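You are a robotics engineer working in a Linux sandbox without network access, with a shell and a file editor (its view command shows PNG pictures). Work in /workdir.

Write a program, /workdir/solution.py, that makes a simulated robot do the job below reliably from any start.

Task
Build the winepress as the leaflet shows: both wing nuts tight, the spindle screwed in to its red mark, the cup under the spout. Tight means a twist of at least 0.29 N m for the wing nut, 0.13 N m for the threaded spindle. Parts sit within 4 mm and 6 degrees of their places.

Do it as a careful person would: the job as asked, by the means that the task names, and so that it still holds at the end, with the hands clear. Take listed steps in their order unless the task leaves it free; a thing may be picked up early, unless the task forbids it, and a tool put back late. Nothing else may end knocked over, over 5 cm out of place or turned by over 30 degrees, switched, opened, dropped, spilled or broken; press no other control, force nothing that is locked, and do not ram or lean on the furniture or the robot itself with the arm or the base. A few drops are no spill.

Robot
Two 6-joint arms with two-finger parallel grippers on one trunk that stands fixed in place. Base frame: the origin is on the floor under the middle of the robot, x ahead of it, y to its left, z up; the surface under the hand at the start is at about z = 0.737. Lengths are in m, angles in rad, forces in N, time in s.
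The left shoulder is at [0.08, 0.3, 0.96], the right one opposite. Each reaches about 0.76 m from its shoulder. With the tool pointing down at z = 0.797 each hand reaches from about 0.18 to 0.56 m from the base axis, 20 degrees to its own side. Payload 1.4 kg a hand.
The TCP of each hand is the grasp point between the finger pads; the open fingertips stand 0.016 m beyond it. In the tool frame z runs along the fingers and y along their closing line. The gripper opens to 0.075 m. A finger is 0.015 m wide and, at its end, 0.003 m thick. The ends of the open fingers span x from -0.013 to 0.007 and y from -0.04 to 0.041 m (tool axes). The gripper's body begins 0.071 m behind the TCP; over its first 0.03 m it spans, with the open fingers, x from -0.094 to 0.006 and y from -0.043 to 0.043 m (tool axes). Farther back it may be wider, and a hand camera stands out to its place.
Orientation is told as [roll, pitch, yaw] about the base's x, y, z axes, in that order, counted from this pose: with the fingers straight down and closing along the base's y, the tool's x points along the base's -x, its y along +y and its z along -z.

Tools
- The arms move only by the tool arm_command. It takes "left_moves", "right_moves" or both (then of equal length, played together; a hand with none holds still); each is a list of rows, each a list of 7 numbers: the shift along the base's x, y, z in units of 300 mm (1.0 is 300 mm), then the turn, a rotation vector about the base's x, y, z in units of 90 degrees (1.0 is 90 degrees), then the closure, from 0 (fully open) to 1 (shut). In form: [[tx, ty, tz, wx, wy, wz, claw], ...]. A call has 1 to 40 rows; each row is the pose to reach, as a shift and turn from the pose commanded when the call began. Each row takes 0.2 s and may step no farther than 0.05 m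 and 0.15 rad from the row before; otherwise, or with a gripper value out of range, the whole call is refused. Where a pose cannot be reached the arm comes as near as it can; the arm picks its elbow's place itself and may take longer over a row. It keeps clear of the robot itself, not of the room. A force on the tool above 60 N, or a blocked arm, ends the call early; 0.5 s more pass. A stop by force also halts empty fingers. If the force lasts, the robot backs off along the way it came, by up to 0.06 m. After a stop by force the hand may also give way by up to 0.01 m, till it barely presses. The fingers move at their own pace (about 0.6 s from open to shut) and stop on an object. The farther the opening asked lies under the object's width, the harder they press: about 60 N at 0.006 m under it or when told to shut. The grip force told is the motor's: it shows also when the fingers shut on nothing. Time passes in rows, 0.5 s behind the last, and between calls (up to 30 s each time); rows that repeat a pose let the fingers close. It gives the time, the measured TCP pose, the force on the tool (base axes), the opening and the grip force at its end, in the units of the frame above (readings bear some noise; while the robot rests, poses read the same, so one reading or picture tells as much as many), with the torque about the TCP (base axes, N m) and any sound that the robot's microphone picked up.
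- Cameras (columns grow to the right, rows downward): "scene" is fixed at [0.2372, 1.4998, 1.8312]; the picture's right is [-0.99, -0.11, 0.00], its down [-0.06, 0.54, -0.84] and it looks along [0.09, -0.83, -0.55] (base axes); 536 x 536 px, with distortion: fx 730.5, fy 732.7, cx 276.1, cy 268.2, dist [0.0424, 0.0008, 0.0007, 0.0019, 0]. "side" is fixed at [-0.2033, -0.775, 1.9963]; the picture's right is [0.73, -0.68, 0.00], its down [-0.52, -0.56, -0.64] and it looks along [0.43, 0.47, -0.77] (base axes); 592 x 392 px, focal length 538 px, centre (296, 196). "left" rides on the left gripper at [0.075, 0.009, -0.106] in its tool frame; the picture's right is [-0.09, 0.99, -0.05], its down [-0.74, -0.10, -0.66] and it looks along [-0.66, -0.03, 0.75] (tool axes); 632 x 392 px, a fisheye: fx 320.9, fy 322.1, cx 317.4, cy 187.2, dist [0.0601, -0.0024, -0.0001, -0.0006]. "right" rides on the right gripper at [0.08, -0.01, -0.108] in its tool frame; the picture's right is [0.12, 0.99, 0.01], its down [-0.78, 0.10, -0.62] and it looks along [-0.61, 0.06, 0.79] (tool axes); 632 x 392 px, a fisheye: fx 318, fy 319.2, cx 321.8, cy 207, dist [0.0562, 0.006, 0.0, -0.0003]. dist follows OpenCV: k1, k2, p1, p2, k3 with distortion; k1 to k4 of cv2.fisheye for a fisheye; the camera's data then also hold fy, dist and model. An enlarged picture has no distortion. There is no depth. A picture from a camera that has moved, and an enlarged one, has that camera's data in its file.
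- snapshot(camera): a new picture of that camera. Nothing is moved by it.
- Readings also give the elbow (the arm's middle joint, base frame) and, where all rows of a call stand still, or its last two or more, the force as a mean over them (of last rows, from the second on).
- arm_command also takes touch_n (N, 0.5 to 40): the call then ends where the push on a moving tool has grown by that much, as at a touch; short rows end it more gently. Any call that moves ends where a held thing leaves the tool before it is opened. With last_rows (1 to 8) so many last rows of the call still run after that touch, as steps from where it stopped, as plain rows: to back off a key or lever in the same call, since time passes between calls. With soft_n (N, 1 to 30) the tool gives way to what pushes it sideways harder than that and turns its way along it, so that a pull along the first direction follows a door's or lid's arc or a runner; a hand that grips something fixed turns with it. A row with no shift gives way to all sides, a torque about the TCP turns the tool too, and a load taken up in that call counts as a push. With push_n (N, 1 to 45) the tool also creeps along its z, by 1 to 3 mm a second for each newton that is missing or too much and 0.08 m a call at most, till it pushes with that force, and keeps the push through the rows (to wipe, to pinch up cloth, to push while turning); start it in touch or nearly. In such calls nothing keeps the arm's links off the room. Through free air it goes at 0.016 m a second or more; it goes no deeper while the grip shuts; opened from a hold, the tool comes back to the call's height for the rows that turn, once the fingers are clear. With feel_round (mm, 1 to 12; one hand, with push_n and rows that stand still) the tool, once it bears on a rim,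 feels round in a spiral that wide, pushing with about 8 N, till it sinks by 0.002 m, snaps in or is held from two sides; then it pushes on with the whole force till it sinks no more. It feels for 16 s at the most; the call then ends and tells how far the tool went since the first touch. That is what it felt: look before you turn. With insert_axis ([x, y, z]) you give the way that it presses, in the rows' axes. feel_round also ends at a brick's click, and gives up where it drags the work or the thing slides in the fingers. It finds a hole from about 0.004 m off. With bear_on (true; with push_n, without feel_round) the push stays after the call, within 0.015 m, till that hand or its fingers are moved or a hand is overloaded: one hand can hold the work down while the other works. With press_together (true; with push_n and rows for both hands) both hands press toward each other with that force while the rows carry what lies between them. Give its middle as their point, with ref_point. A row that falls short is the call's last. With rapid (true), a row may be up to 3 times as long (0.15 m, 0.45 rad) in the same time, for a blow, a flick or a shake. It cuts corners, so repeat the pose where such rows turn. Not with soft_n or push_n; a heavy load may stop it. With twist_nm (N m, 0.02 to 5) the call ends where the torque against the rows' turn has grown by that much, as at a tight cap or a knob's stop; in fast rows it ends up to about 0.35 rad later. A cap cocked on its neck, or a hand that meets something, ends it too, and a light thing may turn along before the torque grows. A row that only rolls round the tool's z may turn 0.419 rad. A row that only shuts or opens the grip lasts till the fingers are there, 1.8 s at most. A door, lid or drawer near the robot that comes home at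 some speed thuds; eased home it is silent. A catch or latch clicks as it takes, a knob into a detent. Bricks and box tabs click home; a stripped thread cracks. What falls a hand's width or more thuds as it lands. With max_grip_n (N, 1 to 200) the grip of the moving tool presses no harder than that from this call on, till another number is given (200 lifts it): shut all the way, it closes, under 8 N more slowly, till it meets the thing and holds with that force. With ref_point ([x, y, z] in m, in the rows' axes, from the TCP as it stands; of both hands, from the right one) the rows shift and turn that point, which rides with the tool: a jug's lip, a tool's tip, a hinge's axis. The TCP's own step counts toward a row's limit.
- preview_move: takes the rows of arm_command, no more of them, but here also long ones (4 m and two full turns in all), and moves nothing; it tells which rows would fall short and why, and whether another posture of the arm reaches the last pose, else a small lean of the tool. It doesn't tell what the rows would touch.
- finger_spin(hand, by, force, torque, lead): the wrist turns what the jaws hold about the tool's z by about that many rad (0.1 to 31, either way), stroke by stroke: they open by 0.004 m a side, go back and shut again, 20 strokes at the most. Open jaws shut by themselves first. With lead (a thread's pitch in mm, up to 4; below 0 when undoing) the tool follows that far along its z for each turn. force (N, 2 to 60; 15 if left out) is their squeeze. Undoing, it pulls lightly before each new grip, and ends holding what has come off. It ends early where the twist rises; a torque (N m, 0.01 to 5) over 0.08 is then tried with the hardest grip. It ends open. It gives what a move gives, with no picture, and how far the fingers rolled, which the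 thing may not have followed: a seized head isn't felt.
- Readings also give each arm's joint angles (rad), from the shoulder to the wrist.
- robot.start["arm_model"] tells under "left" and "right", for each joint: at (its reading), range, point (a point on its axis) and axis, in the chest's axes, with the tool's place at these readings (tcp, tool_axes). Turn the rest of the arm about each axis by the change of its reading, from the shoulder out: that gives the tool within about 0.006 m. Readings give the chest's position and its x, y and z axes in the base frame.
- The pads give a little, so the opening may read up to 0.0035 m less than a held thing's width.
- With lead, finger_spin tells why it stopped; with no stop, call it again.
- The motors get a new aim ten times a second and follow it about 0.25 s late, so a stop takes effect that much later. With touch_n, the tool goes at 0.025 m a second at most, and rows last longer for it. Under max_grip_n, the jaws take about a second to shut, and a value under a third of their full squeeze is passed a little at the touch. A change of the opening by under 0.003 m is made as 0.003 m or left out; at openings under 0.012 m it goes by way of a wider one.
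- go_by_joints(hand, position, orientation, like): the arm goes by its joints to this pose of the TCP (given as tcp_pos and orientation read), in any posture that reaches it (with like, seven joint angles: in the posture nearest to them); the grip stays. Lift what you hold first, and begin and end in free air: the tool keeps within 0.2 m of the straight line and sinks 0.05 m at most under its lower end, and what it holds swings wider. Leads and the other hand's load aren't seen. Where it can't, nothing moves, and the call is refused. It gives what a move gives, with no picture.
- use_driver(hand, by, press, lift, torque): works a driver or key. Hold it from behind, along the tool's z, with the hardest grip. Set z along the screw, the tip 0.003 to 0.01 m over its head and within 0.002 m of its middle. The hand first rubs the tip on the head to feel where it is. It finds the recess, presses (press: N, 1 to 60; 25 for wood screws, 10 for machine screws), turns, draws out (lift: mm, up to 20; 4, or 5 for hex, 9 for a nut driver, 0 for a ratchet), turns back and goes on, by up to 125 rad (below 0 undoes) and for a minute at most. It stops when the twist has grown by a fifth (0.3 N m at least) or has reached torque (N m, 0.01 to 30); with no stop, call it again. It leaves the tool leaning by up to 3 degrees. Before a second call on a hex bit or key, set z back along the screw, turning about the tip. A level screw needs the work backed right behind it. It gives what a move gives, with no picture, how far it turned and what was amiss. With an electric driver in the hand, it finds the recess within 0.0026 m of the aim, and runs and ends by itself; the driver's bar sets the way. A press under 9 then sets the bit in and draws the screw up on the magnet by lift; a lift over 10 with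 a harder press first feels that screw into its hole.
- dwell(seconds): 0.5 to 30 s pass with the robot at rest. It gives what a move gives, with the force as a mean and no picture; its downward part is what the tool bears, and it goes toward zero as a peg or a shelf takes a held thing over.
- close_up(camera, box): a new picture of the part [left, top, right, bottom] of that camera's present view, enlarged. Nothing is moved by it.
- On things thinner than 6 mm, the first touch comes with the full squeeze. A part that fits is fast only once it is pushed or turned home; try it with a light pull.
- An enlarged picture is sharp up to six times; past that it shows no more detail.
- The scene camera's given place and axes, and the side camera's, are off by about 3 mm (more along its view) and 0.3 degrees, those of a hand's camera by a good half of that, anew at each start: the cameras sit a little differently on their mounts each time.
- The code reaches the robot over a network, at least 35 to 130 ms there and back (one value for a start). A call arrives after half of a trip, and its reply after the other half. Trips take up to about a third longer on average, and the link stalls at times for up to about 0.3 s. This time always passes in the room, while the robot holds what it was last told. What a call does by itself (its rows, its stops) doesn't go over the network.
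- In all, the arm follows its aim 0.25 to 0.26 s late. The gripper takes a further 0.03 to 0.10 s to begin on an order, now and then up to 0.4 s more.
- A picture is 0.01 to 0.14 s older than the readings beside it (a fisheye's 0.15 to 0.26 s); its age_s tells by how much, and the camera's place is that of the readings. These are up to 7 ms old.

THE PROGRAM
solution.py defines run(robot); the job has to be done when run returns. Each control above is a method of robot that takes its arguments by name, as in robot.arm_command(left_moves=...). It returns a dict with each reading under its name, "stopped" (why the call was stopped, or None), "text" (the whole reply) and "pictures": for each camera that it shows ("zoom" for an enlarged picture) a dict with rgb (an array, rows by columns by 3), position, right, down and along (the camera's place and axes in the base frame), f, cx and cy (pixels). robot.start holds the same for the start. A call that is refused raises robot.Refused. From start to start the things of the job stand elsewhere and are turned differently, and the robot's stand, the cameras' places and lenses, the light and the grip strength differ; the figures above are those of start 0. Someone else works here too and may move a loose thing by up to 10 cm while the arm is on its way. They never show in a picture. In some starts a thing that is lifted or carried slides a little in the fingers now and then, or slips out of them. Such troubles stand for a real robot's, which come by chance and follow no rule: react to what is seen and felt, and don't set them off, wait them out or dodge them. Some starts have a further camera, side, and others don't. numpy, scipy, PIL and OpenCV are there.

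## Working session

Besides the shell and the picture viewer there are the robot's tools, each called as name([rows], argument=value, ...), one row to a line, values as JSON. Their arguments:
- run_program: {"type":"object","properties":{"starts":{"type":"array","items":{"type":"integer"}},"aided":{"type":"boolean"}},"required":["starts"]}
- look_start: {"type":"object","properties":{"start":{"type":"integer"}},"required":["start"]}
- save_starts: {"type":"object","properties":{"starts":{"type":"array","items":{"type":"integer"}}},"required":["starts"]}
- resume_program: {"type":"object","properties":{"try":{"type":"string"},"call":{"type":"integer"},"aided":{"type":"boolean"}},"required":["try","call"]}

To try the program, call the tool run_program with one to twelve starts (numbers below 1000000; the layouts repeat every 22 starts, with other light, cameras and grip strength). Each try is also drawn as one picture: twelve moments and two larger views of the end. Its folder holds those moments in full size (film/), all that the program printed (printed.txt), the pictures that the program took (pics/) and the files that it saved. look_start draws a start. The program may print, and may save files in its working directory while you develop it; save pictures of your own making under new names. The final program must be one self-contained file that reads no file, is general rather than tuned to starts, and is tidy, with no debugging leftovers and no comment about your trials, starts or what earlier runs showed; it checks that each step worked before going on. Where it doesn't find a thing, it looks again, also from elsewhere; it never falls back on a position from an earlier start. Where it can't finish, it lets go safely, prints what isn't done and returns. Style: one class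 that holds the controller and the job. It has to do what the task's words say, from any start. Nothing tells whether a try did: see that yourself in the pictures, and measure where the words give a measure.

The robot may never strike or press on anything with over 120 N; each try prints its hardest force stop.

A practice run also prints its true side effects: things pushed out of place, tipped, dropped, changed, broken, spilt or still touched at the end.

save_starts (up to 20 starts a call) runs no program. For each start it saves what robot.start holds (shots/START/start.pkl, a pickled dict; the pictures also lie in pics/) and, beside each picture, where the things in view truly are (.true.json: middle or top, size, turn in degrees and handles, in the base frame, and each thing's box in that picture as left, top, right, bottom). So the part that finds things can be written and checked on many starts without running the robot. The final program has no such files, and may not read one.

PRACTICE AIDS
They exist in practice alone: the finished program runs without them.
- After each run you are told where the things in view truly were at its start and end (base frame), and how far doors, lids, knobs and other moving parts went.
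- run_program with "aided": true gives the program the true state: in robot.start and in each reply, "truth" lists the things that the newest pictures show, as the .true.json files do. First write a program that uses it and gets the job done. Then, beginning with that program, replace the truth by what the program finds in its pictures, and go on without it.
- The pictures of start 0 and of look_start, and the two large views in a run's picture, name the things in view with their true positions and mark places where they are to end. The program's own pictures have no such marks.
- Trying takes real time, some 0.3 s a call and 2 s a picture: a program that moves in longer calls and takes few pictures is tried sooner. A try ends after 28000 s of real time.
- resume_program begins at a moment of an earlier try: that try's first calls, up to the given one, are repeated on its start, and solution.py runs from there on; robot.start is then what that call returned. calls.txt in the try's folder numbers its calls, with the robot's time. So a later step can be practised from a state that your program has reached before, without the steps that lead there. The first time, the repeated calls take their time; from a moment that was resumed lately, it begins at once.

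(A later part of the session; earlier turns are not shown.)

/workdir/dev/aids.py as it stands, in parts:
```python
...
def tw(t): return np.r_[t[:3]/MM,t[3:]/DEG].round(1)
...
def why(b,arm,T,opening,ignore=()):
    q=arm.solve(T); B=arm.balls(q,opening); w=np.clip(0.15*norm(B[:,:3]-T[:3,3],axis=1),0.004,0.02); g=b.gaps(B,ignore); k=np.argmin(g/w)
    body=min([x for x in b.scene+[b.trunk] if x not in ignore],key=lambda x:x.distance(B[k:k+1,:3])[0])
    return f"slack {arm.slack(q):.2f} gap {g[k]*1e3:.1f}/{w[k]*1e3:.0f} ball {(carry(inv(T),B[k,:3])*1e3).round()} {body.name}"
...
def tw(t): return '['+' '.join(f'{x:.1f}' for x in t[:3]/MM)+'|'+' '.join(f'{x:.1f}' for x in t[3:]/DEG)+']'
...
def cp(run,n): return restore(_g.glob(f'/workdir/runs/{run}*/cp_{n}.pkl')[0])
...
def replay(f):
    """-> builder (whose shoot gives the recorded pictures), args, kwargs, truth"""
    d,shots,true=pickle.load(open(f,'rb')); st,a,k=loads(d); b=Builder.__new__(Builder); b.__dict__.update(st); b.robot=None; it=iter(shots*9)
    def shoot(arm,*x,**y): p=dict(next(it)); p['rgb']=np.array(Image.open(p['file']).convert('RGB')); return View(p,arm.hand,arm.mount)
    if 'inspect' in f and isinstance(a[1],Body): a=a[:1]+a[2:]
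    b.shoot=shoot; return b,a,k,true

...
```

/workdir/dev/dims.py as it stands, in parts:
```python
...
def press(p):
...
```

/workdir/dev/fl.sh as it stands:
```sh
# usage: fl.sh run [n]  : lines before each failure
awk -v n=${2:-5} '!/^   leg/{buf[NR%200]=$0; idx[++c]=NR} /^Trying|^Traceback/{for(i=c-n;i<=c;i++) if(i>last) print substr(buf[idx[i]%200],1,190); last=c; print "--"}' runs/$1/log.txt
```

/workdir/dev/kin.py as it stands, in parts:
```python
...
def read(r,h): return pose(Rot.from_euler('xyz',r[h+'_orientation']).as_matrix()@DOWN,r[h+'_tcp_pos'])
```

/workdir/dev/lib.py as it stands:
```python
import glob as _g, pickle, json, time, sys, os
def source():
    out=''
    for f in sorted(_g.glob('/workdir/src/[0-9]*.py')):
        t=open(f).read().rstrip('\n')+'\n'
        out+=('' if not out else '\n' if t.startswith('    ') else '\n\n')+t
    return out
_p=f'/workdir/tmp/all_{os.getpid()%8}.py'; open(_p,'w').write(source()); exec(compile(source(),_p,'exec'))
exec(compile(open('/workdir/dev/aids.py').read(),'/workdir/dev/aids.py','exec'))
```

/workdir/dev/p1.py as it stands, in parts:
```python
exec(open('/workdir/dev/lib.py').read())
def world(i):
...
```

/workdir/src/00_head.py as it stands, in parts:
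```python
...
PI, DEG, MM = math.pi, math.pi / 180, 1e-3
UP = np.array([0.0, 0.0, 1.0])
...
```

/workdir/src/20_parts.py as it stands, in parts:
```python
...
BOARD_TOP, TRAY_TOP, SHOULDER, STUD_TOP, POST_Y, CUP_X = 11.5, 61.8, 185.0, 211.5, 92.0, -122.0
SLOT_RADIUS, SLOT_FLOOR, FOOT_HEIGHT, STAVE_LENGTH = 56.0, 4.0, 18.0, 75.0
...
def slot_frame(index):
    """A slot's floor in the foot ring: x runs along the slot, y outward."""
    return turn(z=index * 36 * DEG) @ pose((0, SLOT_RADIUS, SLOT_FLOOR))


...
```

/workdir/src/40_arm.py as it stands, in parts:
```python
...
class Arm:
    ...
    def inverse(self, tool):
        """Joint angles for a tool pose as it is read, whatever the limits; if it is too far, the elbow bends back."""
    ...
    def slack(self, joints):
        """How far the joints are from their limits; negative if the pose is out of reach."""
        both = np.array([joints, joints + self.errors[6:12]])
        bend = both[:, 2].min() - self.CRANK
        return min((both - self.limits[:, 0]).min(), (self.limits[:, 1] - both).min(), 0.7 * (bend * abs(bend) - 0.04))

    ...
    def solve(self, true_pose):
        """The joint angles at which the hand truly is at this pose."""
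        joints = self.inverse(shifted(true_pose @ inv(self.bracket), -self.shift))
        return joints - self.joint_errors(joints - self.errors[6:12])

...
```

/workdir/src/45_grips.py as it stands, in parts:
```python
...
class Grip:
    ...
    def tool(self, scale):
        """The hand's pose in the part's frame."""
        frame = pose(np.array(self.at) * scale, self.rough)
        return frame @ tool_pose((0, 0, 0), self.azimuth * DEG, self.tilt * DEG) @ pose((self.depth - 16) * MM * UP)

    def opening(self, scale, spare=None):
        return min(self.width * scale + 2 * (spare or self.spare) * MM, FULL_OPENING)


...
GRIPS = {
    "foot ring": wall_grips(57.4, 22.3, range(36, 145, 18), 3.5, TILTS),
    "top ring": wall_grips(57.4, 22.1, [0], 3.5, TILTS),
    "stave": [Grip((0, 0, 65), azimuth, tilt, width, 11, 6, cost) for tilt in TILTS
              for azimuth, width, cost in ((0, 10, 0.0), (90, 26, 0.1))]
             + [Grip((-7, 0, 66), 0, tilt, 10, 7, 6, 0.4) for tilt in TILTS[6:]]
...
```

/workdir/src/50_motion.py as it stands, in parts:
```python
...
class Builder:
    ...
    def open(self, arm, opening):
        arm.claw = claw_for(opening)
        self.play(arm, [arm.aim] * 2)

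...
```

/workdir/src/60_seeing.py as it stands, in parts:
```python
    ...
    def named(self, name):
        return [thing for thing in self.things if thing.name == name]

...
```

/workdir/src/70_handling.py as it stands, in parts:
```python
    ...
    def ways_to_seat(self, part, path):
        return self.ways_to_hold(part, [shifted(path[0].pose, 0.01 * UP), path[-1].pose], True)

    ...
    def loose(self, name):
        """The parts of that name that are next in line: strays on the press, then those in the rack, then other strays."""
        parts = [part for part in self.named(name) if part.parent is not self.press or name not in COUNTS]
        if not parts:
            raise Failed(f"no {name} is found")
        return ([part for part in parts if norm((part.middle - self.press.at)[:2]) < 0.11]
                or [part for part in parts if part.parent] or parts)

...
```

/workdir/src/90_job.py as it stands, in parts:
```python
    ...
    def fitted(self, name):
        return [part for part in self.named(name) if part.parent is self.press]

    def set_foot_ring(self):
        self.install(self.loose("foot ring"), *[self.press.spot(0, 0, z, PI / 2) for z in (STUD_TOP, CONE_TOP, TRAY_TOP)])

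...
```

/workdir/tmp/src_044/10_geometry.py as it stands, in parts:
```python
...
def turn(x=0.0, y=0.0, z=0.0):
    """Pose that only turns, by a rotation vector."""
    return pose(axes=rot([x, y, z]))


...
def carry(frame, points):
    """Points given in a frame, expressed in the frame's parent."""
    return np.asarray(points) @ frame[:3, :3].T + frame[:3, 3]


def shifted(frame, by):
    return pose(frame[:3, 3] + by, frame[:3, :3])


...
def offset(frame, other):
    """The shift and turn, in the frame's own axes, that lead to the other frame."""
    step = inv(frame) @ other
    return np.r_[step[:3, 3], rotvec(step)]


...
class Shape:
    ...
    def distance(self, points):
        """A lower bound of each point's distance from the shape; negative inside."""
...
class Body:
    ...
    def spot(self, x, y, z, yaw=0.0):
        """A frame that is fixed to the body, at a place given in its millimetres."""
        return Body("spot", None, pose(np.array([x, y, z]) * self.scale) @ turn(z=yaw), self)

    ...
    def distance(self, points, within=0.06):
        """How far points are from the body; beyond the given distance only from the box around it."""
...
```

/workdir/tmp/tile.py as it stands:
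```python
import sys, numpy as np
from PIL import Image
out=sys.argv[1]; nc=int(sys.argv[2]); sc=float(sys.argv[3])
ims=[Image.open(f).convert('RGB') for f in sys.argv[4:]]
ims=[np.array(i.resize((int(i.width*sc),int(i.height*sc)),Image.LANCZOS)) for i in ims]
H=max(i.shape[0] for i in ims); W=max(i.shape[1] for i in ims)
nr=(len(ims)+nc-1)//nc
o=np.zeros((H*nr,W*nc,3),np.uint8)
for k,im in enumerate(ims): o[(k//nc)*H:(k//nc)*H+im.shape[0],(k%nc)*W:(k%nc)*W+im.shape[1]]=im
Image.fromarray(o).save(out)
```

```bash
cd /workdir && cat > tmp/a1.py <<'E'
exec(open('/workdir/dev/lib.py').read())
b=cp('048_start29',490)
foot=b.fitted('foot ring')[0]
st=b.loose('stave'); k=7
slot=[foot.spot(*slot_frame(k)[:2,3],z,k*36*DEG) for z in (FOOT_HEIGHT,SLOT_FLOOR)]
print('foot',tw(offset(b.press.spot(0,0,TRAY_TOP,PI/2).pose,foot.pose)))
for arm in b.arms:
  for g in GRIPS['stave']:
    for ang in (0,PI):
        Ts=[shifted(slot[0].pose,0.01*UP)@turn(z=ang)@g.tool(b.scale), shifted(slot[1].pose,g.above*MM*UP)@turn(z=ang)@g.tool(b.scale)]
        if min(arm.slack(arm.solve(T)) for T in Ts)>-0.02 and g.azimuth==0: print(arm.name,g.at,g.azimuth,g.tilt,'|',*[why(b,arm,T,g.opening(b.scale,3))+' | ' for T in Ts])
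b.things=[t for t in b.things if not(t.name=='stave' and t.parent is None)]
print(len(b.ways_to_seat(st[0],slot)))
b,a,kw,_=replay('runs/048_start29/rec/inspect322.pkl'); arm=a[0]
pts=carry(arm.hand.pose,arm.hand.shape.corners*MM)
for t in b.named('stave')+[b.press]:
    if t is not arm.held: print(t.name,round(t.distance(pts).min()*1e3,1),end=' ')
print(); print(why(b,arm,arm.hand.pose,arm.opening,[arm.held]))
E
python3 tmp/a1.py | cut -c1-230
```

```text
foot [1.1 -1.0 -0.1|0.0 0.1 -0.2]
left (0, 0, 65) 0 15 | slack -0.00 gap 8.6/12 ball [ -6.  31. -76.] press |  slack 0.08 gap -3.5/12 ball [ -6.  31. -76.] press | 
left (0, 0, 65) 0 25 | slack 0.46 gap -2.0/8 ball [ -5.  22. -52.] press |  slack 0.55 gap -16.6/12 ball [ -6.  31. -76.] press | 
left (0, 0, 65) 0 32 | slack 0.79 gap -5.5/8 ball [ -5.  22. -52.] press |  slack 0.89 gap -7.6/8 ball [ -5.  22. -52.] press | 
left (0, 0, 65) 0 38 | slack 1.09 gap -5.8/8 ball [ -5.  22. -52.] press |  slack 1.19 gap -13.0/13 ball [-30.  31. -76.] press | 
left (0, 0, 65) 0 43 | slack 1.28 gap -4.0/8 ball [ -5.  22. -52.] press |  slack 1.33 gap -13.8/13 ball [-30.  31. -76.] press | 
left (0, 0, 65) 0 48 | slack 1.29 gap -5.2/9 ball [-25.  22. -52.] press |  slack 1.24 gap -7.2/9 ball [-25.  22. -52.] press | 
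left (0, 0, 65) 0 53 | slack 1.18 gap -6.0/9 ball [-25.  22. -52.] press |  slack 1.14 gap -8.0/9 ball [-25.  22. -52.] press | 
left (0, 0, 65) 0 58 | slack 1.08 gap -4.2/9 ball [-25.  22. -52.] press |  slack 1.04 gap -6.2/9 ball [-25.  22. -52.] press | 
left (0, 0, 65) 0 64 | slack 0.97 gap -1.8/11 ball [-45.  22. -52.] press |  slack 0.94 gap -5.9/11 ball [-45.  22. -52.] press | 
left (0, 0, 65) 0 70 | slack 0.84 gap -2.4/11 ball [-45.  22. -52.] press |  slack 0.75 gap -6.0/13 ball [-66.  22. -52.] press | 
left (0, 0, 65) 0 76 | slack 0.63 gap -0.1/6 ball [-15.  17. -32.] press |  slack 0.53 gap -1.3/13 ball [-66.  22. -52.] press | 
left (-7, 0, 66) 0 38 | slack 1.13 gap -3.2/9 ball [-25.  22. -52.] press |  slack 1.22 gap -8.9/13 ball [-30.  31. -76.] press | 
left (-7, 0, 66) 0 43 | slack 1.30 gap -5.0/9 ball [-25.  22. -52.] press |  slack 1.32 gap -5.9/9 ball [-25.  22. -52.] press | 
left (-7, 0, 66) 0 48 | slack 1.24 gap -4.0/9 ball [-25.  22. -52.] press |  slack 1.20 gap -4.7/9 ball [-25.  22. -52.] press | 
left (-7, 0, 66) 0 53 | slack 1.13 gap -0.2/6 ball [-15.  17. -32.] press |  slack 1.09 gap -5.8/11 ball [-45.  22. -52.] press | 
left (-7, 0, 66) 0 58 | slack 1.03 gap 0.6/6 ball [-15.  17. -32.] press |  slack 1.00 gap -4.4/11 ball [-45.  22. -52.] press | 
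left (-7, 0, 66) 0 64 | slack 0.92 gap 1.0/11 ball [-45.  22. -52.] press |  slack 0.89 gap -4.7/13 ball [-66.  22. -52.] press | 
left (-7, 0, 66) 0 70 | slack 0.83 gap 1.8/8 ball [-41.  17. -32.] press |  slack 0.74 gap -0.2/8 ball [-41.  17. -32.] press | 
left (-7, 0, 66) 0 76 | slack 0.61 gap 3.9/8 ball [-41.  17. -32.] press |  slack 0.52 gap 1.9/8 ball [-41.  17. -32.] press | 
0
stave 157.9 stave 191.8 stave 282.1 stave 327.3 stave 157.9 stave 191.8 stave 8.3 stave 282.1 stave 21.6 press 37.5 
slack 0.55 gap 5.5/4 ball [  3. -14.  11.] stave
```

View /workdir/runs/048_start29/look322.jpg

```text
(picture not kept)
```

```bash
cd /workdir && cat > tmp/a2.py <<'E'
import glob,re,numpy as np,collections
for f in sorted(glob.glob('runs/04[3478]_start*/log.txt')):
    out=[];cur=[];name=''
    for l in open(f):
        if l.startswith('plan') or '; plan' in l: name=l[l.index('plan'):].split()[1]
        if l.startswith('seek'):
            v=[float(x) for x in re.findall(r'-?\d+\.\d*',l)]; cur.append(v)
        elif l.startswith(('line up','seat','Trying')) and cur:
            if len(cur)>2: out.append(name[:4]+':'+','.join('%.1f'%-v[2] for v in cur))
            cur=[]
    print(f[5:17],*out)
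E
python3 tmp/a2.py | cut -c1-420
```

```text
043_start23/
043_start24/ stav:3.9,2.4,2.5,2.5,3.1,2.7,4.9 stav:3.0,0.0,2.9,4.2 wing:3.2,1.3,2.7,3.6,4.1
043_start37/ stav:3.7,2.4,2.5,2.5,2.6,2.5,2.8 stav:3.1,1.0,1.1,5.0 stav:3.2,1.8,2.0,2.2,2.4,6.4 stav:2.7,1.3,4.3 stav:3.1,2.2,3.8,4.0,6.4 stav:3.5,2.8,3.1,7.4 stav:3.6,3.1,3.3,3.2,3.0,8.4 spin:1.8,0.9,0.5,-1.1,-1.0,-1.1,-1.1
043_start44/ stav:3.2,1.7,2.2,7.4 stav:2.9,2.2,7.2 stav:2.8,2.2,7.0 stav:3.6,2.2,8.0 wing:3.8,3.8,3.4,3.4,3.5,3.5,4.0
044_start23/ stav:2.8,0.5,3.5,6.5 stav:3.1,2.1,2.8,5.1 stav:3.4,2.9,3.0,5.5 stav:3.0,2.3,2.2,2.6,2.3,8.4 stav:3.5,2.3,2.7,6.7
044_start25/ stav:3.4,3.6,5.7 stav:3.9,2.5,3.2,2.6,3.0,2.6,2.3 stav:3.6,1.7,2.2,2.5,3.9,5.3 stav:3.3,2.0,2.1,5.6 stav:3.8,1.1,4.2 stav:2.9,1.8,2.0,5.3 stav:3.8,1.5,6.1 stav:3.1,2.3,2.2,2.3,2.1,2.3,2.4 stav:3.0,0.0,4.6 stav:3.0,3.2,3.0,5.5
044_start26/ stav:2.4,0.4,0.9,5.0 stav:3.5,2.8,2.6,2.6,2.6,2.7,2.4 stav:2.7,0.9,2.8,7.9 stav:3.5,2.8,3.3,3.4,10.3 stav:3.3,2.0,2.3,2.4,8.6 stav:3.6,0.9,1.1,0.6,1.2,6.4 stav:3.7,2.5,2.9,7.4 stav:2.7,2.5,2.8,7.2 wing:1.6,2.8,5.4
044_start31/ stav:3.1,2.3,7.9 stav:3.2,2.5,4.0,5.6 stav:2.9,2.1,2.2,2.5,6.3 stav:3.0,1.8,1.9,7.7 wing:3.3,1.3,5.9
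044_start33/ stav:2.9,2.1,4.2 stav:2.3,2.8,4.4
047_start30/ stav:2.9,2.0,4.0,4.5
047_start45/
048_start28/ stav:3.7,3.2,4.3 stav:2.2,2.8,4.4 stav:2.5,2.1,7.9 wing:2.8,1.7,4.0
048_start29/ stav:2.6,1.1,1.0,2.1,2.1,2.1,2.3 stav:2.6,0.9,1.7,2.2,2.3,2.2,2.5 stav:3.3,2.0,2.4,2.1,2.5,2.3,2.5 stav:2.3,1.9,2.0,2.1,2.0,2.1,2.6 stav:2.9,2.0,2.2,2.1,2.2,2.2,2.6 stav:1.7,1.0,2.0,2.2,2.4,2.2,2.2
048_start30/ stav:3.8,2.7,2.6,2.8,6.2 stav:3.2,2.3,2.0,2.3,2.4,2.5,2.8 stav:3.5,3.1,3.6,3.9,4.3 stav:3.8,1.9,2.5,5.9 stav:2.2,1.0,1.3,1.0,1.3,1.7,6.6 stav:4.0,2.9,2.8,2.8,6.8 plat:3.5,2.6,3.4,4.4
048_start45/ stav:2.1,0.0,2.7,3.6,3.6,3.7,6.8 stav:3.7,3.9,5.0 stav:3.2,2.3,2.1,2.4,2.7,3.4,3.4 stav:3.5,2.2,2.7,2.3,2.7,2.8,2.7 wing:3.2,2.1,2.4,5.2
```

```bash
cd /workdir && grep -v "^   leg" runs/048_start30/log.txt | awk '/set the plate/,/set the beam/' | cut -c1-260 | head -30; echo ......; grep -v "^   leg" runs/048_start30/log.txt | awk '/tighten the left wing nut/,0' | grep -v "^  look" | cut -c1-160 | head -60
```

```text
## set the plate real 1862: call 786 t=1011.0
plan beam 2.3 right 135 53 0; -;
  look790 r[1.4 1.1 0.7|-0.1 0.1 0.3] beam[0.4 0.5 0.0|0.0 -0.0 0.0] 65/66
  look792 r[0.6 1.3 -1.1|-0.2 0.1 -0.1] beam[-0.3 -0.1 -0.2|-0.0 0.0 -0.0] 64/63
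closed 28.1 28.4 [-0.1 -0.4 0.0|-0.3 0.1 0.4]
  look796 r[0.0 0.0 0.0|0.0 0.0 0.0] beam[-0.7 0.2 0.2|1.1 0.8 -0.4] 63/63
in hand [-0.5 0.1 0.2|0.3 -1.1 0.4]
  look803 r[1.2 2.6 3.2|-0.2 0.2 -0.4] beam[-0.8 0.2 0.2|1.4 1.4 -0.6] 65/63
line up [-2.8 9.8 1.3|1.1 0.1 0.3]
  look809 r[0.8 2.8 3.3|-0.1 -0.1 0.3] beam[1.2 -1.2 0.4|-3.7 -3.2 0.4] 29/38 42/46 44/46
line up [3.0 9.0 14.1|6.4 3.2 -0.4]
  look815 r[1.6 1.4 0.1|-0.3 0.2 -0.3] beam[0.3 -0.3 0.2|-0.2 -0.1 0.3] 40/46 40/47 39/47
line up [0.2 10.1 6.5|2.2 0.3 -1.2]
  look821 r[-0.6 0.1 0.7|0.0 -0.1 -0.3] beam[0.6 -0.5 0.3|-1.6 -2.0 0.3] 35/43 35/43 35/41
line up [2.4 7.6 4.1|3.3 1.7 -1.4]
  look827 r[-1.1 0.5 0.7|0.0 -0.1 0.5] beam[0.8 -0.9 -1.1|-3.5 -2.5 -0.9] 28/39 42/49
line up [1.9 7.9 5.4|5.4 2.2 0.1]
  look833 r[1.0 1.3 0.8|0.0 0.1 0.6] beam[0.6 -0.6 -0.3|-1.4 -1.5 -0.6] 46/51
line up [1.6 7.7 7.4|3.6 1.3 0.1]
seek [-2.5 -5.4 -6.8|-0.9 0.5 1.2] [-6.4 -2.5 -3.1]
  look841 r[-4.7 1.0 2.5|0.1 -0.2 -0.2] beam[3.2 -3.3 0.6|-6.2 -6.2 1.4] 26/33 33/40 32/40
seat [-6.2 -1.2 14.5|-4.6 -4.6 3.3]
  look844 r[4.6 1.0 -0.9|-0.1 0.1 0.1] beam[1.3 -0.1 -2.0|-4.3 -7.1 -4.1] 30/37 56/56
line up [3.5 4.6 14.9|5.2 7.8 2.5]
  look850 r[-0.5 2.8 0.6|-0.3 0.2 0.1] beam[0.6 0.6 -0.3|-2.3 -2.5 0.1] 32/40 35/43 37/44
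line up [3.9 7.6 13.6|5.3 3.2 -1.6]
  look856 r[-0.8 3.4 2.7|0.2 0.1 0.1] beam[-0.3 -0.3 -0.7|-1.7 -0.9 -0.5] 34/41 36/43 36/43
line up [6.8 9.6 15.6|5.1 1.8 -1.3]
  [857 stopped in row 2 (right hand): the held thing left the tool; =m]
Trying to set the beam: the beam slipped out of the fingers.
......
## tighten the left wing nut real 3203: call 1339 t=1871.1
wing nut 1.53 0 [0.464, -0.472, 0.738]; plan wing nut -; 3.4 right 90 18 0;
closed 43.3 44.4 [1.3 1.4 -5.3|-0.3 -0.0 0.4]
in hand [1.1 0.8 -4.6|0.0 0.0 0.3]
wing nut 1.33 0 [0.417, -0.248, 0.739]; plan wing nut 1.2 right 90 72 0; -;
closed 42.9 44.4 [-2.1 -0.1 -4.7|0.2 -0.8 0.2]
in hand [0.8 2.5 -5.5|9.4 -7.3 4.7]
line up [0.4 2.1 -12.0|4.7 1.0 0.7]
line up [-0.1 -0.1 1.8|1.2 0.2 0.2]
seek [-0.2 0.3 -4.2|0.3 0.3 0.1] [0.  0.4 1.8]
seat [0.4 0.3 3.9|0.8 0.2 -0.0]
thread -93 5.8 [-1.9 -1.1 -1.1]
thread -93 5.7 [-2.  -2.1 -1.6]
thread -93 4.1 [-2.  -2.2 -0.8]
thread -93 4.2 [-1.6 -2.5 -1. ]
Trying to tighten the right wing nut: the wing nut's thread does not take.
## FAIL: call 1416 t=2005.8
Trying to tighten the right wing nut: the right hand meets something.
## FAIL: call 1422 t=2024.7
```

```bash
cd /workdir && cat > tmp/a1.py <<'E'
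exec(open('/workdir/dev/lib.py').read())
for run,ns in (('048_start30',(803,809,815,821,827,833)),('048_start45',(850,856,862,868,874,880,888))):
  for n in ns:
    b,a,kw,_=replay(f'runs/{run}/rec/inspect{n}.pkl'); arm=a[0]; r=lambda x:(np.array(x)*1e3).round().astype(int).tolist()
    if n==ns[0]: print(arm.limits.T, r(arm.errors[6:12]))
    print(n,'q',r(arm.joints),'aim-q',r(arm.aim-arm.joints),'cmd-q',r(arm.inverse(arm.command)-arm.joints),'droop',r(arm.droop),'slack %.3f'%arm.slack(arm.aim),arm.force)
E
python3 tmp/a1.py | cut -c1-230
```

```text
[[-1.9  -1.54  0.36 -1.54 -1.35 -2.06]
 [ 1.9   2.06  3.05  1.54  1.35  2.06]] [-4, -4, -8, -19, -4, 40]
803 q [482, 930, 600, 793, -271, -270] aim-q [1, 9, -34, -11, 2, 0] cmd-q [4, 32, -90, 5, -9, -8] droop [-3, -19, 55, -5, 4, -2] slack 0.043 [-4.1 -2.4 -4.3]
809 q [482, 1005, 487, 857, -283, -271] aim-q [-1, 3, -28, -15, 11, -10] cmd-q [0, 20, -83, 32, 30, 2] droop [-2, -22, 55, -36, -11, -8] slack 0.003 [-2.3  1.  -6. ]
815 q [471, 820, 862, 569, -306, -263] aim-q [0, 8, -16, -19, 17, -7] cmd-q [-5, -4, -47, -55, 49, 7] droop [4, 8, 32, 25, -25, -5] slack 0.222 [ 2.   4.  -3.1]
821 q [471, 824, 859, 557, -309, -253] aim-q [0, 2, -6, -21, 26, -8] cmd-q [-2, 0, -41, -55, 57, 2] droop [3, -2, 36, 25, -25, -1] slack 0.228 [ 1.   1.4 -1.2]
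827 q [468, 770, 984, 444, -316, -240] aim-q [-1, 2, -3, -27, 21, 1] cmd-q [-2, 5, -41, -63, 39, 8] droop [2, 1, 36, 25, -25, 2] slack 0.349 [-6.7 -2.5 -6.4]
833 q [459, 706, 1151, 267, -341, -247] aim-q [-1, -1, -2, -24, 17, -2] cmd-q [-4, -14, -34, -60, 35, -8] droop [3, 9, 31, 25, -25, 1] slack 0.540 [ 1.   2.7 -6.3]
[[-1.9  -1.54  0.36 -1.54 -1.35 -2.06]
 [ 1.9   2.06  3.05  1.54  1.35  2.06]] [-1, 0, -6, -38, -20, 83]
850 q [-501, 878, 756, 788, -93, -185] aim-q [0, 0, -2, -8, 0, 1] cmd-q [2, 12, -54, 13, -3, -6] droop [-2, -15, 53, -33, -3, -1] slack 0.152 [-0.5  0.4 -2.8]
856 q [-499, 914, 738, 783, -84, -189] aim-q [0, -1, -19, 2, 1, 0] cmd-q [0, 31, -75, 58, -6, 4] droop [-1, -27, 55, -45, 0, -3] slack 0.129 [-0.4 -0.3 -1.3]
862 q [-499, 910, 756, 787, -83, -191] aim-q [0, 1, -32, -1, 2, 1] cmd-q [3, 27, -86, 49, 9, 0] droop [-2, -30, 55, -48, -3, -2] slack 0.133 [ 2.7 -1.8 -1. ]
868 q [-497, 872, 807, 751, -84, -190] aim-q [0, -2, -11, 1, 6, 0] cmd-q [3, 15, -64, 28, 1, 5] droop [-3, -21, 55, -37, -2, -3] slack 0.185 [ 2.8 -1.9 -0.6]
874 q [-496, 870, 814, 750, -77, -190] aim-q [0, -1, -15, 0, 0, 1] cmd-q [2, 17, -69, 60, -6, -1] droop [-2, -23, 55, -50, -1, -2] slack 0.187 [ 0.9 -1.  -1.8]
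880 q [-496, 868, 818, 746, -76, -188] aim-q [0, -4, -11, 2, 0, 0] cmd-q [-1, 25, -65, 59, 4, -3] droop [0, -25, 55, -50, -3, -1] slack 0.193 [-4.   1.1 -2.2]
888 q [-498, 920, 987, 541, -75, -187] aim-q [0, -14, 13, -24, 2, -1] cmd-q [-1, 13, -41, 13, 3, -2] droop [0, -22, 55, -48, -1, -1] slack 0.370 [-1.3 -0.7 -1.6]
```

```bash
cd /workdir && grep -v "^   leg" runs/048_start30/log.txt | awk '/tighten the left wing nut/,0' | tail -28 | cut -c1-160; cd runs/048_start30; ls look13[789]* look14* | tr '\n' ' '; python3 ../../tmp/tile.py ../../tmp/m1.png 2 0.55 $(ls look139* look140* | head -6)
```

```text
in hand [1.1 0.8 -4.6|0.0 0.0 0.3]
  look1356 r[0.2 0.2 -0.1|-0.0 0.0 -0.0] 60/60
wing nut 1.33 0 [0.417, -0.248, 0.739]; plan wing nut 1.2 right 90 72 0; -;
  look1369 r[2.0 0.5 1.0|-0.1 0.3 0.5] wing[1.6 0.1 -0.2|0.1 -1.6 -0.2] 73/67
  look1371 r[-0.8 0.3 -0.7|-0.0 0.0 -0.5] wing[0.3 0.1 -0.7|0.1 0.7 0.1] 68/62
closed 42.9 44.4 [-2.1 -0.1 -4.7|0.2 -0.8 0.2]
  look1377 r[0.0 0.0 0.0|0.0 0.0 0.0] wing[1.7 0.5 0.8|6.8 1.1 -10.5] 70/70
in hand [0.8 2.5 -5.5|9.4 -7.3 4.7]
  look1383 r[-0.5 0.2 0.3|-0.1 -0.1 -0.1] wing[0.2 -0.8 0.5|-4.6 -1.0 -0.7] 60/60
line up [0.4 2.1 -12.0|4.7 1.0 0.7]
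  look1388 r[1.0 -0.0 0.9|-0.0 0.1 -0.1] wing[-0.0 -0.6 0.1|-1.3 -0.1 -0.1] 60/60
line up [-0.1 -0.1 1.8|1.2 0.2 0.2]
seek [-0.2 0.3 -4.2|0.3 0.3 0.1] [0.  0.4 1.8]
  look1392 r[-2.2 -1.4 -0.8|0.2 -0.3 -0.3] wing[0.1 -1.1 -0.2|-0.3 0.2 -0.8] 60/59
seat [0.4 0.3 3.9|0.8 0.2 -0.0]
  look1396 r[1.4 2.3 -1.5|-0.3 0.1 0.2] wing[0.1 -0.6 0.4|-5.9 -1.0 -1.2] 58/54
thread -93 5.8 [-1.9 -1.1 -1.1]
  look1402 r[1.2 1.2 -0.8|-0.2 0.1 0.2] wing[-0.8 -0.4 0.8|-2.8 0.5 0.2] 45/48
thread -93 5.7 [-2.  -2.1 -1.6]
  look1408 r[1.0 -0.4 0.7|0.1 0.1 -0.0] wing[-1.0 2.3 0.2|6.4 3.4 0.3] 32/43 31/41 32/42
thread -93 4.1 [-2.  -2.2 -0.8]
  look1414 r[0.7 -0.4 1.4|0.1 0.0 0.1] wing[-0.1 1.1 0.3|1.5 1.0 -0.6] 30/42 31/42 31/29
thread -93 4.2 [-1.6 -2.5 -1. ]
Trying to tighten the right wing nut: the wing nut's thread does not take.
## FAIL: call 1416 t=2005.8
  look1420 r[0.6 -0.0 -0.7|0.1 0.0 0.1] wing[-2.7 -23.0 0.0|-49.3 -2.5 -19.7] 17/54 27/57 29/58
Trying to tighten the right wing nut: the right hand meets something.
## FAIL: call 1422 t=2024.7
look1371.jpg look1377.jpg look138.jpg look1383.jpg look1388.jpg look1392.jpg look1396.jpg look1402.jpg look1408.jpg look141.jpg look1414.jpg look1420.jpg look145.jpg look149.jpg 
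```

View /workdir/tmp/m1.png

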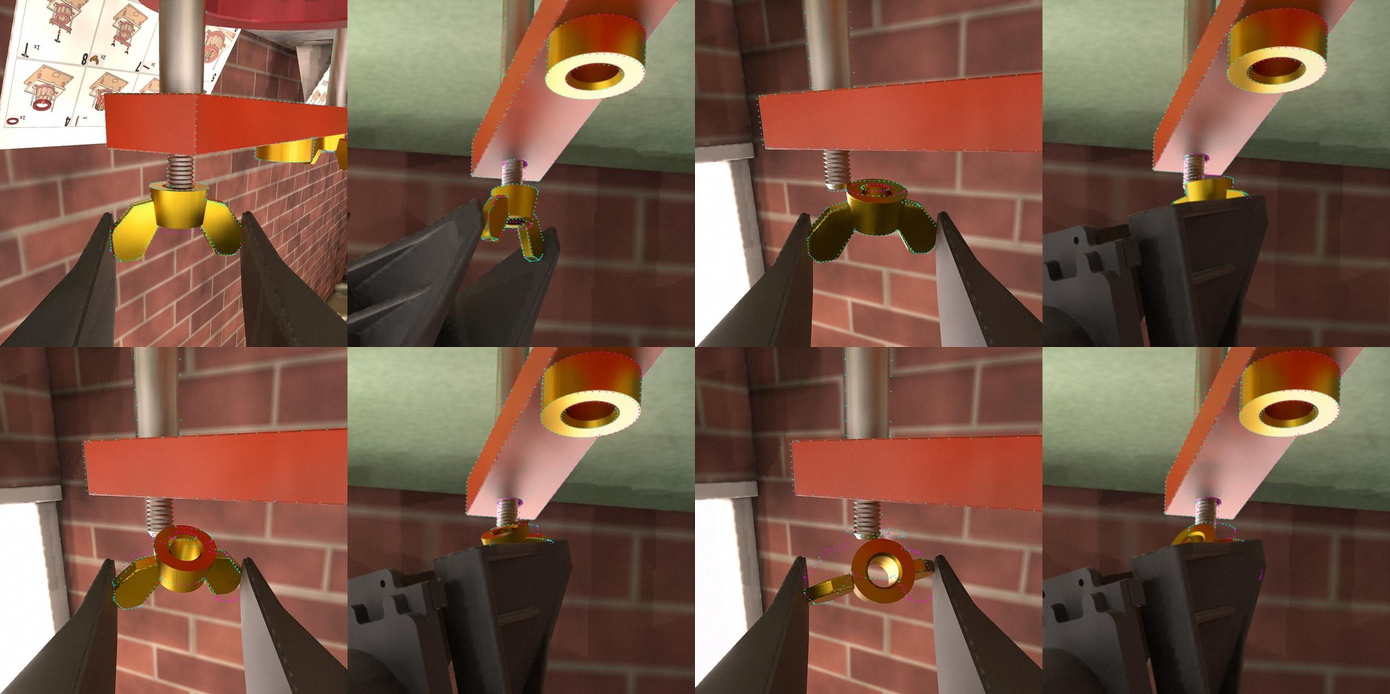

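```bash
cd /workdir && grep -v "^   leg" runs/048_start30/log.txt | awk '/beam slipped/,/## set the beam/' | cut -c1-250 | head -24; cat > tmp/a2.py <<'E'
import glob,re
for f in sorted(glob.glob('runs/04[13478]_start*/log.txt')):
    out=[];name='';seat=None
    for l in open(f):
        if l.startswith('plan') or '; plan' in l: name=l[l.index('plan '):].split()[1]
        v=[float(x) for x in re.findall(r'-?\d+\.?\d*',l)]
        if l.startswith('seat'): seat=v
        if l.startswith('thread'): out.append(f'{name[:4]} z{seat[2]} a{v[0]:.0f} r{v[1]} F{v[-1]};')
    print(f[5:17],*out)
E
python3 tmp/a2.py | cut -c1-300; cd runs/048_start30; python3 ../../tmp/tile.py ../../tmp/m1.png 2 0.55 look815.jpg look841.jpg look850.jpg look856.jpg
```

```text
Trying to set the beam: the beam slipped out of the fingers.
## FAIL: call 858 t=1101.1
34 40 65 53 69 62 58 49 57 68 58 52 45 block 1.5 0 [0.434, -0.392, 0.75]; wing nut 1.44 0 [0.448, -0.167, 0.739]; wing nut 1.55 0.73 [0.463, -0.468, 0.738]; spindle 1.18 0.31 [0.478, -0.32, 0.74]; cup 1.31 0 [0.386, 0.02, 0.753]; Trying to set the be
## FAIL: call 884 t=1145.3
38 44 66 55 68 60 45 47 58 67 55 52 41 block 1.54 0 [0.435, -0.394, 0.75]; wing nut 1.47 0 [0.45, -0.167, 0.738]; wing nut 1.36 0.78 [0.465, -0.47, 0.738]; spindle 1.12 0.52 [0.478, -0.321, 0.74]; cup 1.37 0.55 [0.387, 0.02, 0.753]; Trying to set the
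## FAIL: call 910 t=1212.0
46 55 63 56 66 62 54 59 58 71 57 50 55 beam 1.12 0.43 [0.579, 0.028, 0.928]; block 1.49 0 [0.435, -0.394, 0.751]; wing nut 1.45 0 [0.449, -0.167, 0.739]; wing nut 1.54 0.73 [0.464, -0.47, 0.738]; spindle 1.24 0.0 [0.478, -0.322, 0.74]; cup 1.4 0 [0.3
plan beam 0.9 left 60 64 0; -;
  look938 l[0.6 -1.3 1.7|0.1 0.1 0.4] beam[0.7 -1.5 0.3|0.2 -0.2 -0.3] 62/62
  look940 l[0.1 0.8 0.0|-0.2 0.0 -0.0] beam[0.2 0.1 0.1|0.1 -0.2 -0.2] 61/62
closed 28.1 28.4 [0.3 0.3 -0.7|-0.1 -0.2 0.2]
  look944 l[0.0 0.0 0.0|0.0 0.0 0.0] beam[0.5 -0.2 -0.6|1.3 -3.1 -2.2] 69/69
in hand [1.2 0.8 -1.1|2.9 -2.9 -0.8]
  look950 l[0.6 -1.3 -2.3|0.4 0.1 0.1] beam[0.6 1.3 -1.8|-1.0 -0.8 -5.8] 39/48 46/52
line up [1.4 8.4 -0.6|3.2 0.1 6.2]
  look956 l[1.1 1.6 0.4|0.3 0.1 0.5] beam[-0.2 0.1 0.0|0.1 0.4 -0.7] 49/55
line up [2.4 0.3 2.8|0.2 -0.9 1.0]
  look962 l[1.4 -0.1 0.5|0.4 0.2 0.5] beam[-0.1 0.4 0.1|0.4 0.3 -0.6] 55/58
line up [1.9 1.3 3.5|0.4 -0.9 0.8]
  look968 l[0.1 -0.3 0.2|0.2 -0.0 0.1] beam[0.1 0.2 0.1|0.3 0.1 -0.3] 57/59
line up [1.6 3.5 4.1|1.0 -0.6 0.4]
  look974 l[0.7 -1.0 0.2|0.3 0.1 0.1] beam[0.1 0.2 -0.0|0.1 -0.2 -0.2] 55/59
line up [1.3 3.1 4.5|0.9 -0.4 0.2]
  look980 l[0.3 -0.5 -0.0|0.2 0.0 0.1] beam[-0.1 0.2 0.1|0.2 0.0 -0.1] 56/58
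041_start5/l spin z-3.8 a-81 r-4.7 F-5.4;
043_start23/
043_start24/ wing z0.2 a-76 r0.3 F-0.3;
043_start37/ wing z0.7 a-76 r0.4 F-2.3; wing z1.2 a-104 r0.5 F-1.9; spin z-0.7 a-81 r-3.7 F-10.0;
043_start44/ wing z0.9 a-104 r0.5 F2.3; wing z1.0 a-81 r0.5 F-4.8; spin z-1.3 a-87 r-2.2 F-4.9;
044_start23/ wing z-0.5 a-70 r-0.5 F-4.9;
044_start25/ wing z1.4 a-93 r1.1 F-1.8; spin z-1.8 a-87 r-2.5 F-4.0;
044_start26/ wing z-0.5 a-81 r-0.2 F-3.5; wing z0.1 a-81 r-0.7 F-4.1; spin z-1.8 a-87 r-2.4 F-6.0;
044_start31/ wing z0.0 a-76 r0.0 F-5.2; wing z0.6 a-76 r-0.1 F-4.4; spin z-3.5 a-87 r-4.0 F-6.4;
044_start33/
047_start30/
047_start45/
048_start28/ wing z1.7 a-76 r1.4 F-2.4; wing z1.4 a-81 r0.8 F-3.9; spin z-3.5 a-81 r-4.4 F-9.4;
048_start29/
048_start30/ wing z-0.2 a-93 r-0.4 F-3.2; wing z3.9 a-93 r5.8 F-1.1; wing z3.9 a-93 r5.7 F-1.6; wing z3.9 a-93 r4.1 F-0.8; wing z3.9 a-93 r4.2 F-1.0;
048_start45/ wing z1.1 a-87 r4.7 F0.2; wing z1.1 a-87 r-1.3 F-6.0; wing z0.1 a-99 r-0.2 F-5.3; spin z-1.9 a-81 r-2.7 F-6.1;
```

View /workdir/tmp/m1.png

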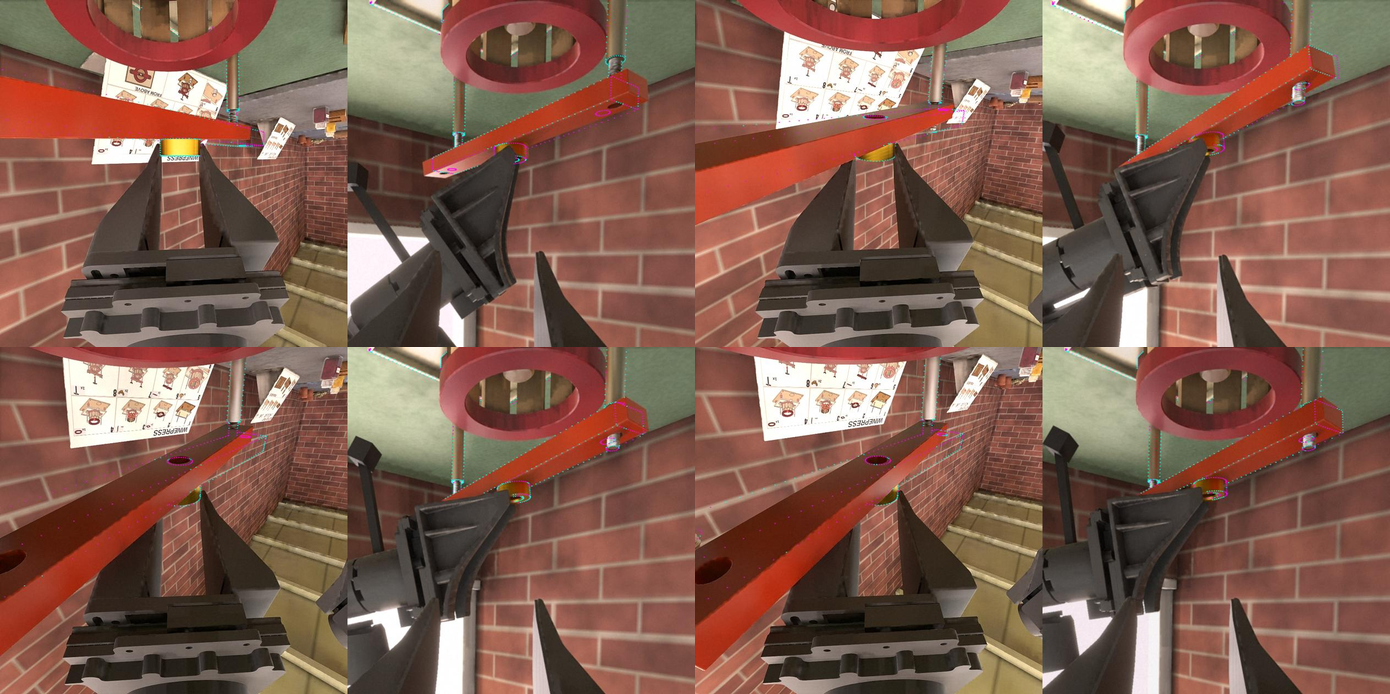

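```bash
cd /workdir && grep -v "^   leg" runs/048_start45/log.txt | awk '/## set stave 3/,/## set stave 5/' | cut -c1-150 | grep -v "^  look\|^line up\|^seek" | head -60; bash dev/fl.sh 048_start45 7 | tail -9 | cut -c1-160
```

```text
## set stave 3 real 564: call 226 t=320.7
plan stave 1.0 left 0 53 0; -;
closed 9.5 10.5 [0.8 -0.8 -0.3|-0.0 0.3 -0.0]
in hand [0.4 0.2 -1.5|-0.0 -1.4 0.1]
seat [0.8 -0.4 -0.3|-0.2 -0.0 -0.0]
seat [0.6 -0.5 0.4|0.3 0.2 -0.0]
plan stave 2.3 right 0 76 0; -;
closed 9.5 10.5 [2.3 -0.1 -1.1|0.0 0.4 -0.1]
in hand [0.9 0.2 1.6|-3.4 -0.5 0.1]
Trying to set stave 4: the stave is not seen in the hand.
## FAIL: call 285 t=400.9
  [287 stopped in row 4 (right hand): the held thing left the tool; =m]
travel: the stave slipped out of the fingers
Trying to set stave 4: the stave slipped out of the fingers.
## FAIL: call 287 t=407.5
60 62 55 54 top ring 1.57 0 [0.685, 0.223, 0.748]; beam 1.45 0 [0.446, -0.16, 0.753]; plate 1.45 0 [0.711, 0.403, 0.771]; block 1.62 0 [0.377, -0.391,
closed 9.4 10.5 [1.6 1.3 -0.7|0.0 0.3 0.3]
in hand [-0.4 0.1 0.8|0.0 -0.4 0.4]
seat [2.3 0.5 0.2|-0.0 -0.7 -0.0]
seat [2.0 -0.2 1.1|0.4 -0.6 0.0]
## set stave 4 real 840: call 348 t=501.3
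plan stave 3.3 left 0 76 0; -;
Trying to set stave 5: the fingers do not get around the stave.
## FAIL: call 358 t=516.0
62 58 66 54 65 top ring 1.57 0 [0.685, 0.223, 0.748]; beam 1.43 0 [0.446, -0.161, 0.753]; plate 1.48 0 [0.71, 0.401, 0.771]; block 1.62 0 [0.377, -0.3
Trying to set stave 5: the fingers do not get around the stave.
## FAIL: call 393 t=587.6
62 60 65 53 57 top ring 1.57 0 [0.685, 0.223, 0.748]; beam 1.5 0 [0.446, -0.161, 0.753]; plate 1.46 0 [0.71, 0.401, 0.771]; block 1.61 0 [0.377, -0.39
closed 9.5 10.5 [1.0 0.3 -0.4|-0.0 0.1 0.1]
in hand [1.4 0.1 -0.7|0.2 1.6 0.0]
seat [0.9 -0.2 13.0|-0.3 4.3 0.0]
seat [1.8 -0.8 -0.5|-0.3 -0.4 -0.0]
seat [1.7 -0.7 -1.0|0.0 0.1 -0.0]
plan stave 3.7 left 0 76 0; 5.8 left 0 58 0;
closed 9.4 10.5 [0.5 -0.5 -0.6|0.1 0.1 0.4]
in hand [0.2 0.1 1.5|-0.3 -0.1 0.4]
seat [1.0 -0.4 -0.2|0.1 -0.3 0.0]
seat [1.0 -0.6 0.0|0.1 -0.3 0.0]
## set stave 5 real 1285: call 556 t=784.5
wing nut 1.4 0 [0.399, 0.048, 0.748]; plan wing nut -; 3.6 right 0 18 0;
  look1325 r[0.4 -0.5 -0.8|0.0 0.1 -0.1] wing[-0.2 -0.2 -0.4|-0.0 -0.6 0.3] 55/61 55/61
  look1327 r[0.4 -1.5 -0.2|0.2 0.1 0.1] wing[-0.3 0.0 -0.0|-0.0 -0.3 0.2] 57/62
closed 10.6 27.2 [0.6 0.2 -5.8|0.0 0.1 0.2]
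in hand [-0.2 0.8 -5.4|0.0 -0.0 -0.1]
  [1335 stopped in row 4 (right hand): the held thing left the tool; =m]
travel: the wing nut slipped out of the fingers
Trying to tighten the right wing nut: the wing nut slipped out of the fingers.
--
```

```bash
cd /workdir && cat runs/048_start45/log.txt | awk '/## set stave 3/,/## set stave 5/' | cut -c1-150 | grep -B9 "^Trying" | head -60;  cat runs/048_start45/log.txt | awk '/call 393/,/## set stave 5/' | cut -c1-120 | grep -v "^   leg\|^  look" | head -50; cd runs/048_start45; python3 ../../tmp/tile.py ../../tmp/m1.png 2 0.55 look27[0-9].jpg look28[0-9].jpg look35[0-9].jpg
```

```text
closed 9.5 10.5 [2.3 -0.1 -1.1|0.0 0.4 -0.1]
  look272 r[0.0 0.0 0.0|0.0 0.0 0.0] stav[1.7 2.1 -1.8|0.7 -0.5 3.4] 52/52
in hand [0.9 0.2 1.6|-3.4 -0.5 0.1]
   leg [  8.36 -48.02 -20.55]
   leg [ -5.36 -38.81 -44.63]
   leg [-0.25 -1.75  3.32]
  look278 r[-0.7 1.9 0.7|-0.1 -0.1 0.4] stav[-5.6 1.4 3.5|2.2 3.4 0.2] foot[-0.2 0.1 0.0|-0.0 0.0 -0.1] 24/31 27/31 24/20
line up [-32.8 -59.7 -51.5|-11.5 6.2 -7.1]
  look284 r[2.6 2.3 2.2|-0.1 0.1 0.1] stav[-1.4 -1.2 -1.7|-0.8 2.0 0.1] foot[0.2 0.1 -0.0|0.0 -0.0 -0.1] 20/26 20/28 21/19
Trying to set stave 4: the stave is not seen in the hand.
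## FAIL: call 285 t=400.9
   leg [ 1.33 -0.07 -3.01]
  [287 stopped in row 4 (right hand): the held thing left the tool; =m]
travel: the stave slipped out of the fingers
Trying to set stave 4: the stave slipped out of the fingers.
--
seat [2.3 0.5 0.2|-0.0 -0.7 -0.0]
  look348 l[0.9 0.9 0.6|-0.2 0.1 -0.1] stav[-0.6 0.5 1.1|0.5 0.2 -0.2] 58/53
seat [2.0 -0.2 1.1|0.4 -0.6 0.0]
## set stave 4 real 840: call 348 t=501.3
plan stave 3.3 left 0 76 0; -;
   leg [-3.61 -1.07  4.11]
   leg [-1.81  1.23  4.01]
  look353 l[-0.3 -0.9 -0.0|0.2 -0.1 -0.6] stav[0.0 0.2 0.1|-0.2 0.2 -0.3] rack[0.3 0.6 0.1|-0.3 -0.1 -0.1] 83/63
  look355 l[0.4 1.1 -0.1|-0.2 -0.0 -0.1] stav[0.1 0.3 -0.3|0.1 0.2 -0.3] rack[1.0 -0.8 0.1|0.2 0.2 0.0] 76/62
Trying to set stave 5: the fingers do not get around the stave.
--
   leg [ 1.98 -0.1   0.12]
   leg [2.88 2.19 1.33]
   leg [-0.79  1.09  0.35]
   leg [ 0.46  2.22 -2.41]
62 58 66 54 65 top ring 1.57 0 [0.685, 0.223, 0.748]; beam 1.43 0 [0.446, -0.161, 0.753]; plate 1.48 0 [0.71, 0.401, 0.771]; block 1.62 0 [0.377, -0.3
   leg [-8.61 -3.44  3.31]
   leg [-4.41  0.26  2.91]
  look388 l[0.4 -0.3 -0.1|0.0 0.1 -0.5] stav[-0.0 0.0 0.1|0.1 -0.2 0.0] rack[-0.3 -0.1 0.1|-0.2 -0.0 -0.0] 82/64
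  look390 l[0.2 -0.1 -0.1|0.0 0.0 -0.0] stav[0.0 0.1 -0.1|0.1 -0.0 0.0] rack[0.2 0.3 -0.0|0.2 0.1 -0.0] 76/64
Trying to set stave 5: the fingers do not get around the stave.
## FAIL: call 393 t=587.6
62 60 65 53 57 top ring 1.57 0 [0.685, 0.223, 0.748]; beam 1.5 0 [0.446, -0.161, 0.753]; plate 1.46 0 [0.71, 0.401, 0.77
closed 9.5 10.5 [1.0 0.3 -0.4|-0.0 0.1 0.1]
in hand [1.4 0.1 -0.7|0.2 1.6 0.0]
line up [0.9 0.4 -13.3|-0.4 1.1 0.7]
line up [0.5 -0.0 -0.2|-0.2 -0.2 0.2]
seek [1.1 -0.2 -3.2|0.1 -0.2 -0.1] [-5.8  3.4  5.9]
seek [1.1 -0.2 -2.3|0.2 -0.6 -0.1] [-3.4  2.3  6.5]
seek [1.1 -0.6 -2.1|0.1 -0.9 0.1] [-2.5  1.5  4.8]
seek [1.0 -0.1 -2.4|0.2 -0.7 0.0] [-2.   0.7  5.6]
seek [1.1 0.4 -2.7|0.1 -0.6 0.2] [-1.9  1.4  4.8]
seek [0.9 -0.2 -3.4|0.1 -0.9 0.1] [-5.4  2.4  3.2]
seek [0.8 -0.1 -3.4|0.2 -0.8 0.3] [-1.6  1.   5.2]
line up [-0.5 0.0 -1.3|-0.2 -0.2 -0.2]
seek [0.9 1.0 -3.5|0.1 0.1 0.3] [-1.5 -0.2  2.8]
seek [1.0 0.6 -2.2|0.2 -0.6 0.2] [ 0.1 -0.7  2.8]
seek [0.8 -0.4 -2.7|0.2 -0.6 0.3] [-5.2  3.   2.5]
seek [1.0 0.4 -2.3|0.3 -0.6 0.3] [-1.3  0.4  3.6]
seek [1.4 1.7 -2.7|0.4 -0.9 0.4] [-2.8  1.3  4.1]
seek [0.9 0.3 -2.8|0.6 -0.9 0.5] [-2.5  0.8  6.5]
seek [0.8 0.5 -2.7|0.5 -1.0 0.6] [-2.6  1.1  5.2]
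line up [-0.6 1.5 -1.3|-0.3 -0.0 0.1]
line up [0.1 -0.3 0.9|-0.1 -0.2 0.1]
seek [0.7 -0.3 -4.3|-0.1 -0.1 -0.2] [-3.8  2.2  5.9]
seat [0.9 -0.2 13.0|-0.3 4.3 0.0]
line up [-1.3 -0.9 2.8|0.1 -1.7 -0.3]
line up [-0.4 -0.9 -1.3|0.1 -0.0 -0.0]
line up [0.1 -1.3 -0.6|-0.1 -0.0 -0.0]
line up [-0.1 0.2 -1.1|0.0 0.0 0.2]
seek [-0.2 -0.8 -6.4|0.0 0.2 0.0] [0.  0.  0.7]
seat [1.8 -0.8 -0.5|-0.3 -0.4 -0.0]
seat [1.7 -0.7 -1.0|0.0 0.1 -0.0]
plan stave 3.7 left 0 76 0; 5.8 left 0 58 0;
closed 9.4 10.5 [0.5 -0.5 -0.6|0.1 0.1 0.4]
in hand [0.2 0.1 1.5|-0.3 -0.1 0.4]
line up [2.7 0.8 -10.5|0.5 -0.3 0.1]
line up [-0.8 -0.9 -0.7|0.0 0.2 0.1]
line up [-0.0 -1.5 0.3|0.0 0.0 -0.1]
line up [0.0 -1.6 0.4|0.0 0.1 -0.2]
line up [-0.3 1.0 0.1|-0.0 -0.0 0.2]
seek [1.5 1.3 -3.7|0.2 -0.4 -0.0] [-2.1  0.3  2.9]
seek [-0.3 -0.4 -6.8|0.2 -0.0 -0.1] [ 2.6 -0.8 -0.3]
seat [1.0 -0.4 -0.2|0.1 -0.3 0.0]
seat [1.0 -0.6 0.0|0.1 -0.3 0.0]
## set stave 5 real 1285: call 556 t=784.5
```

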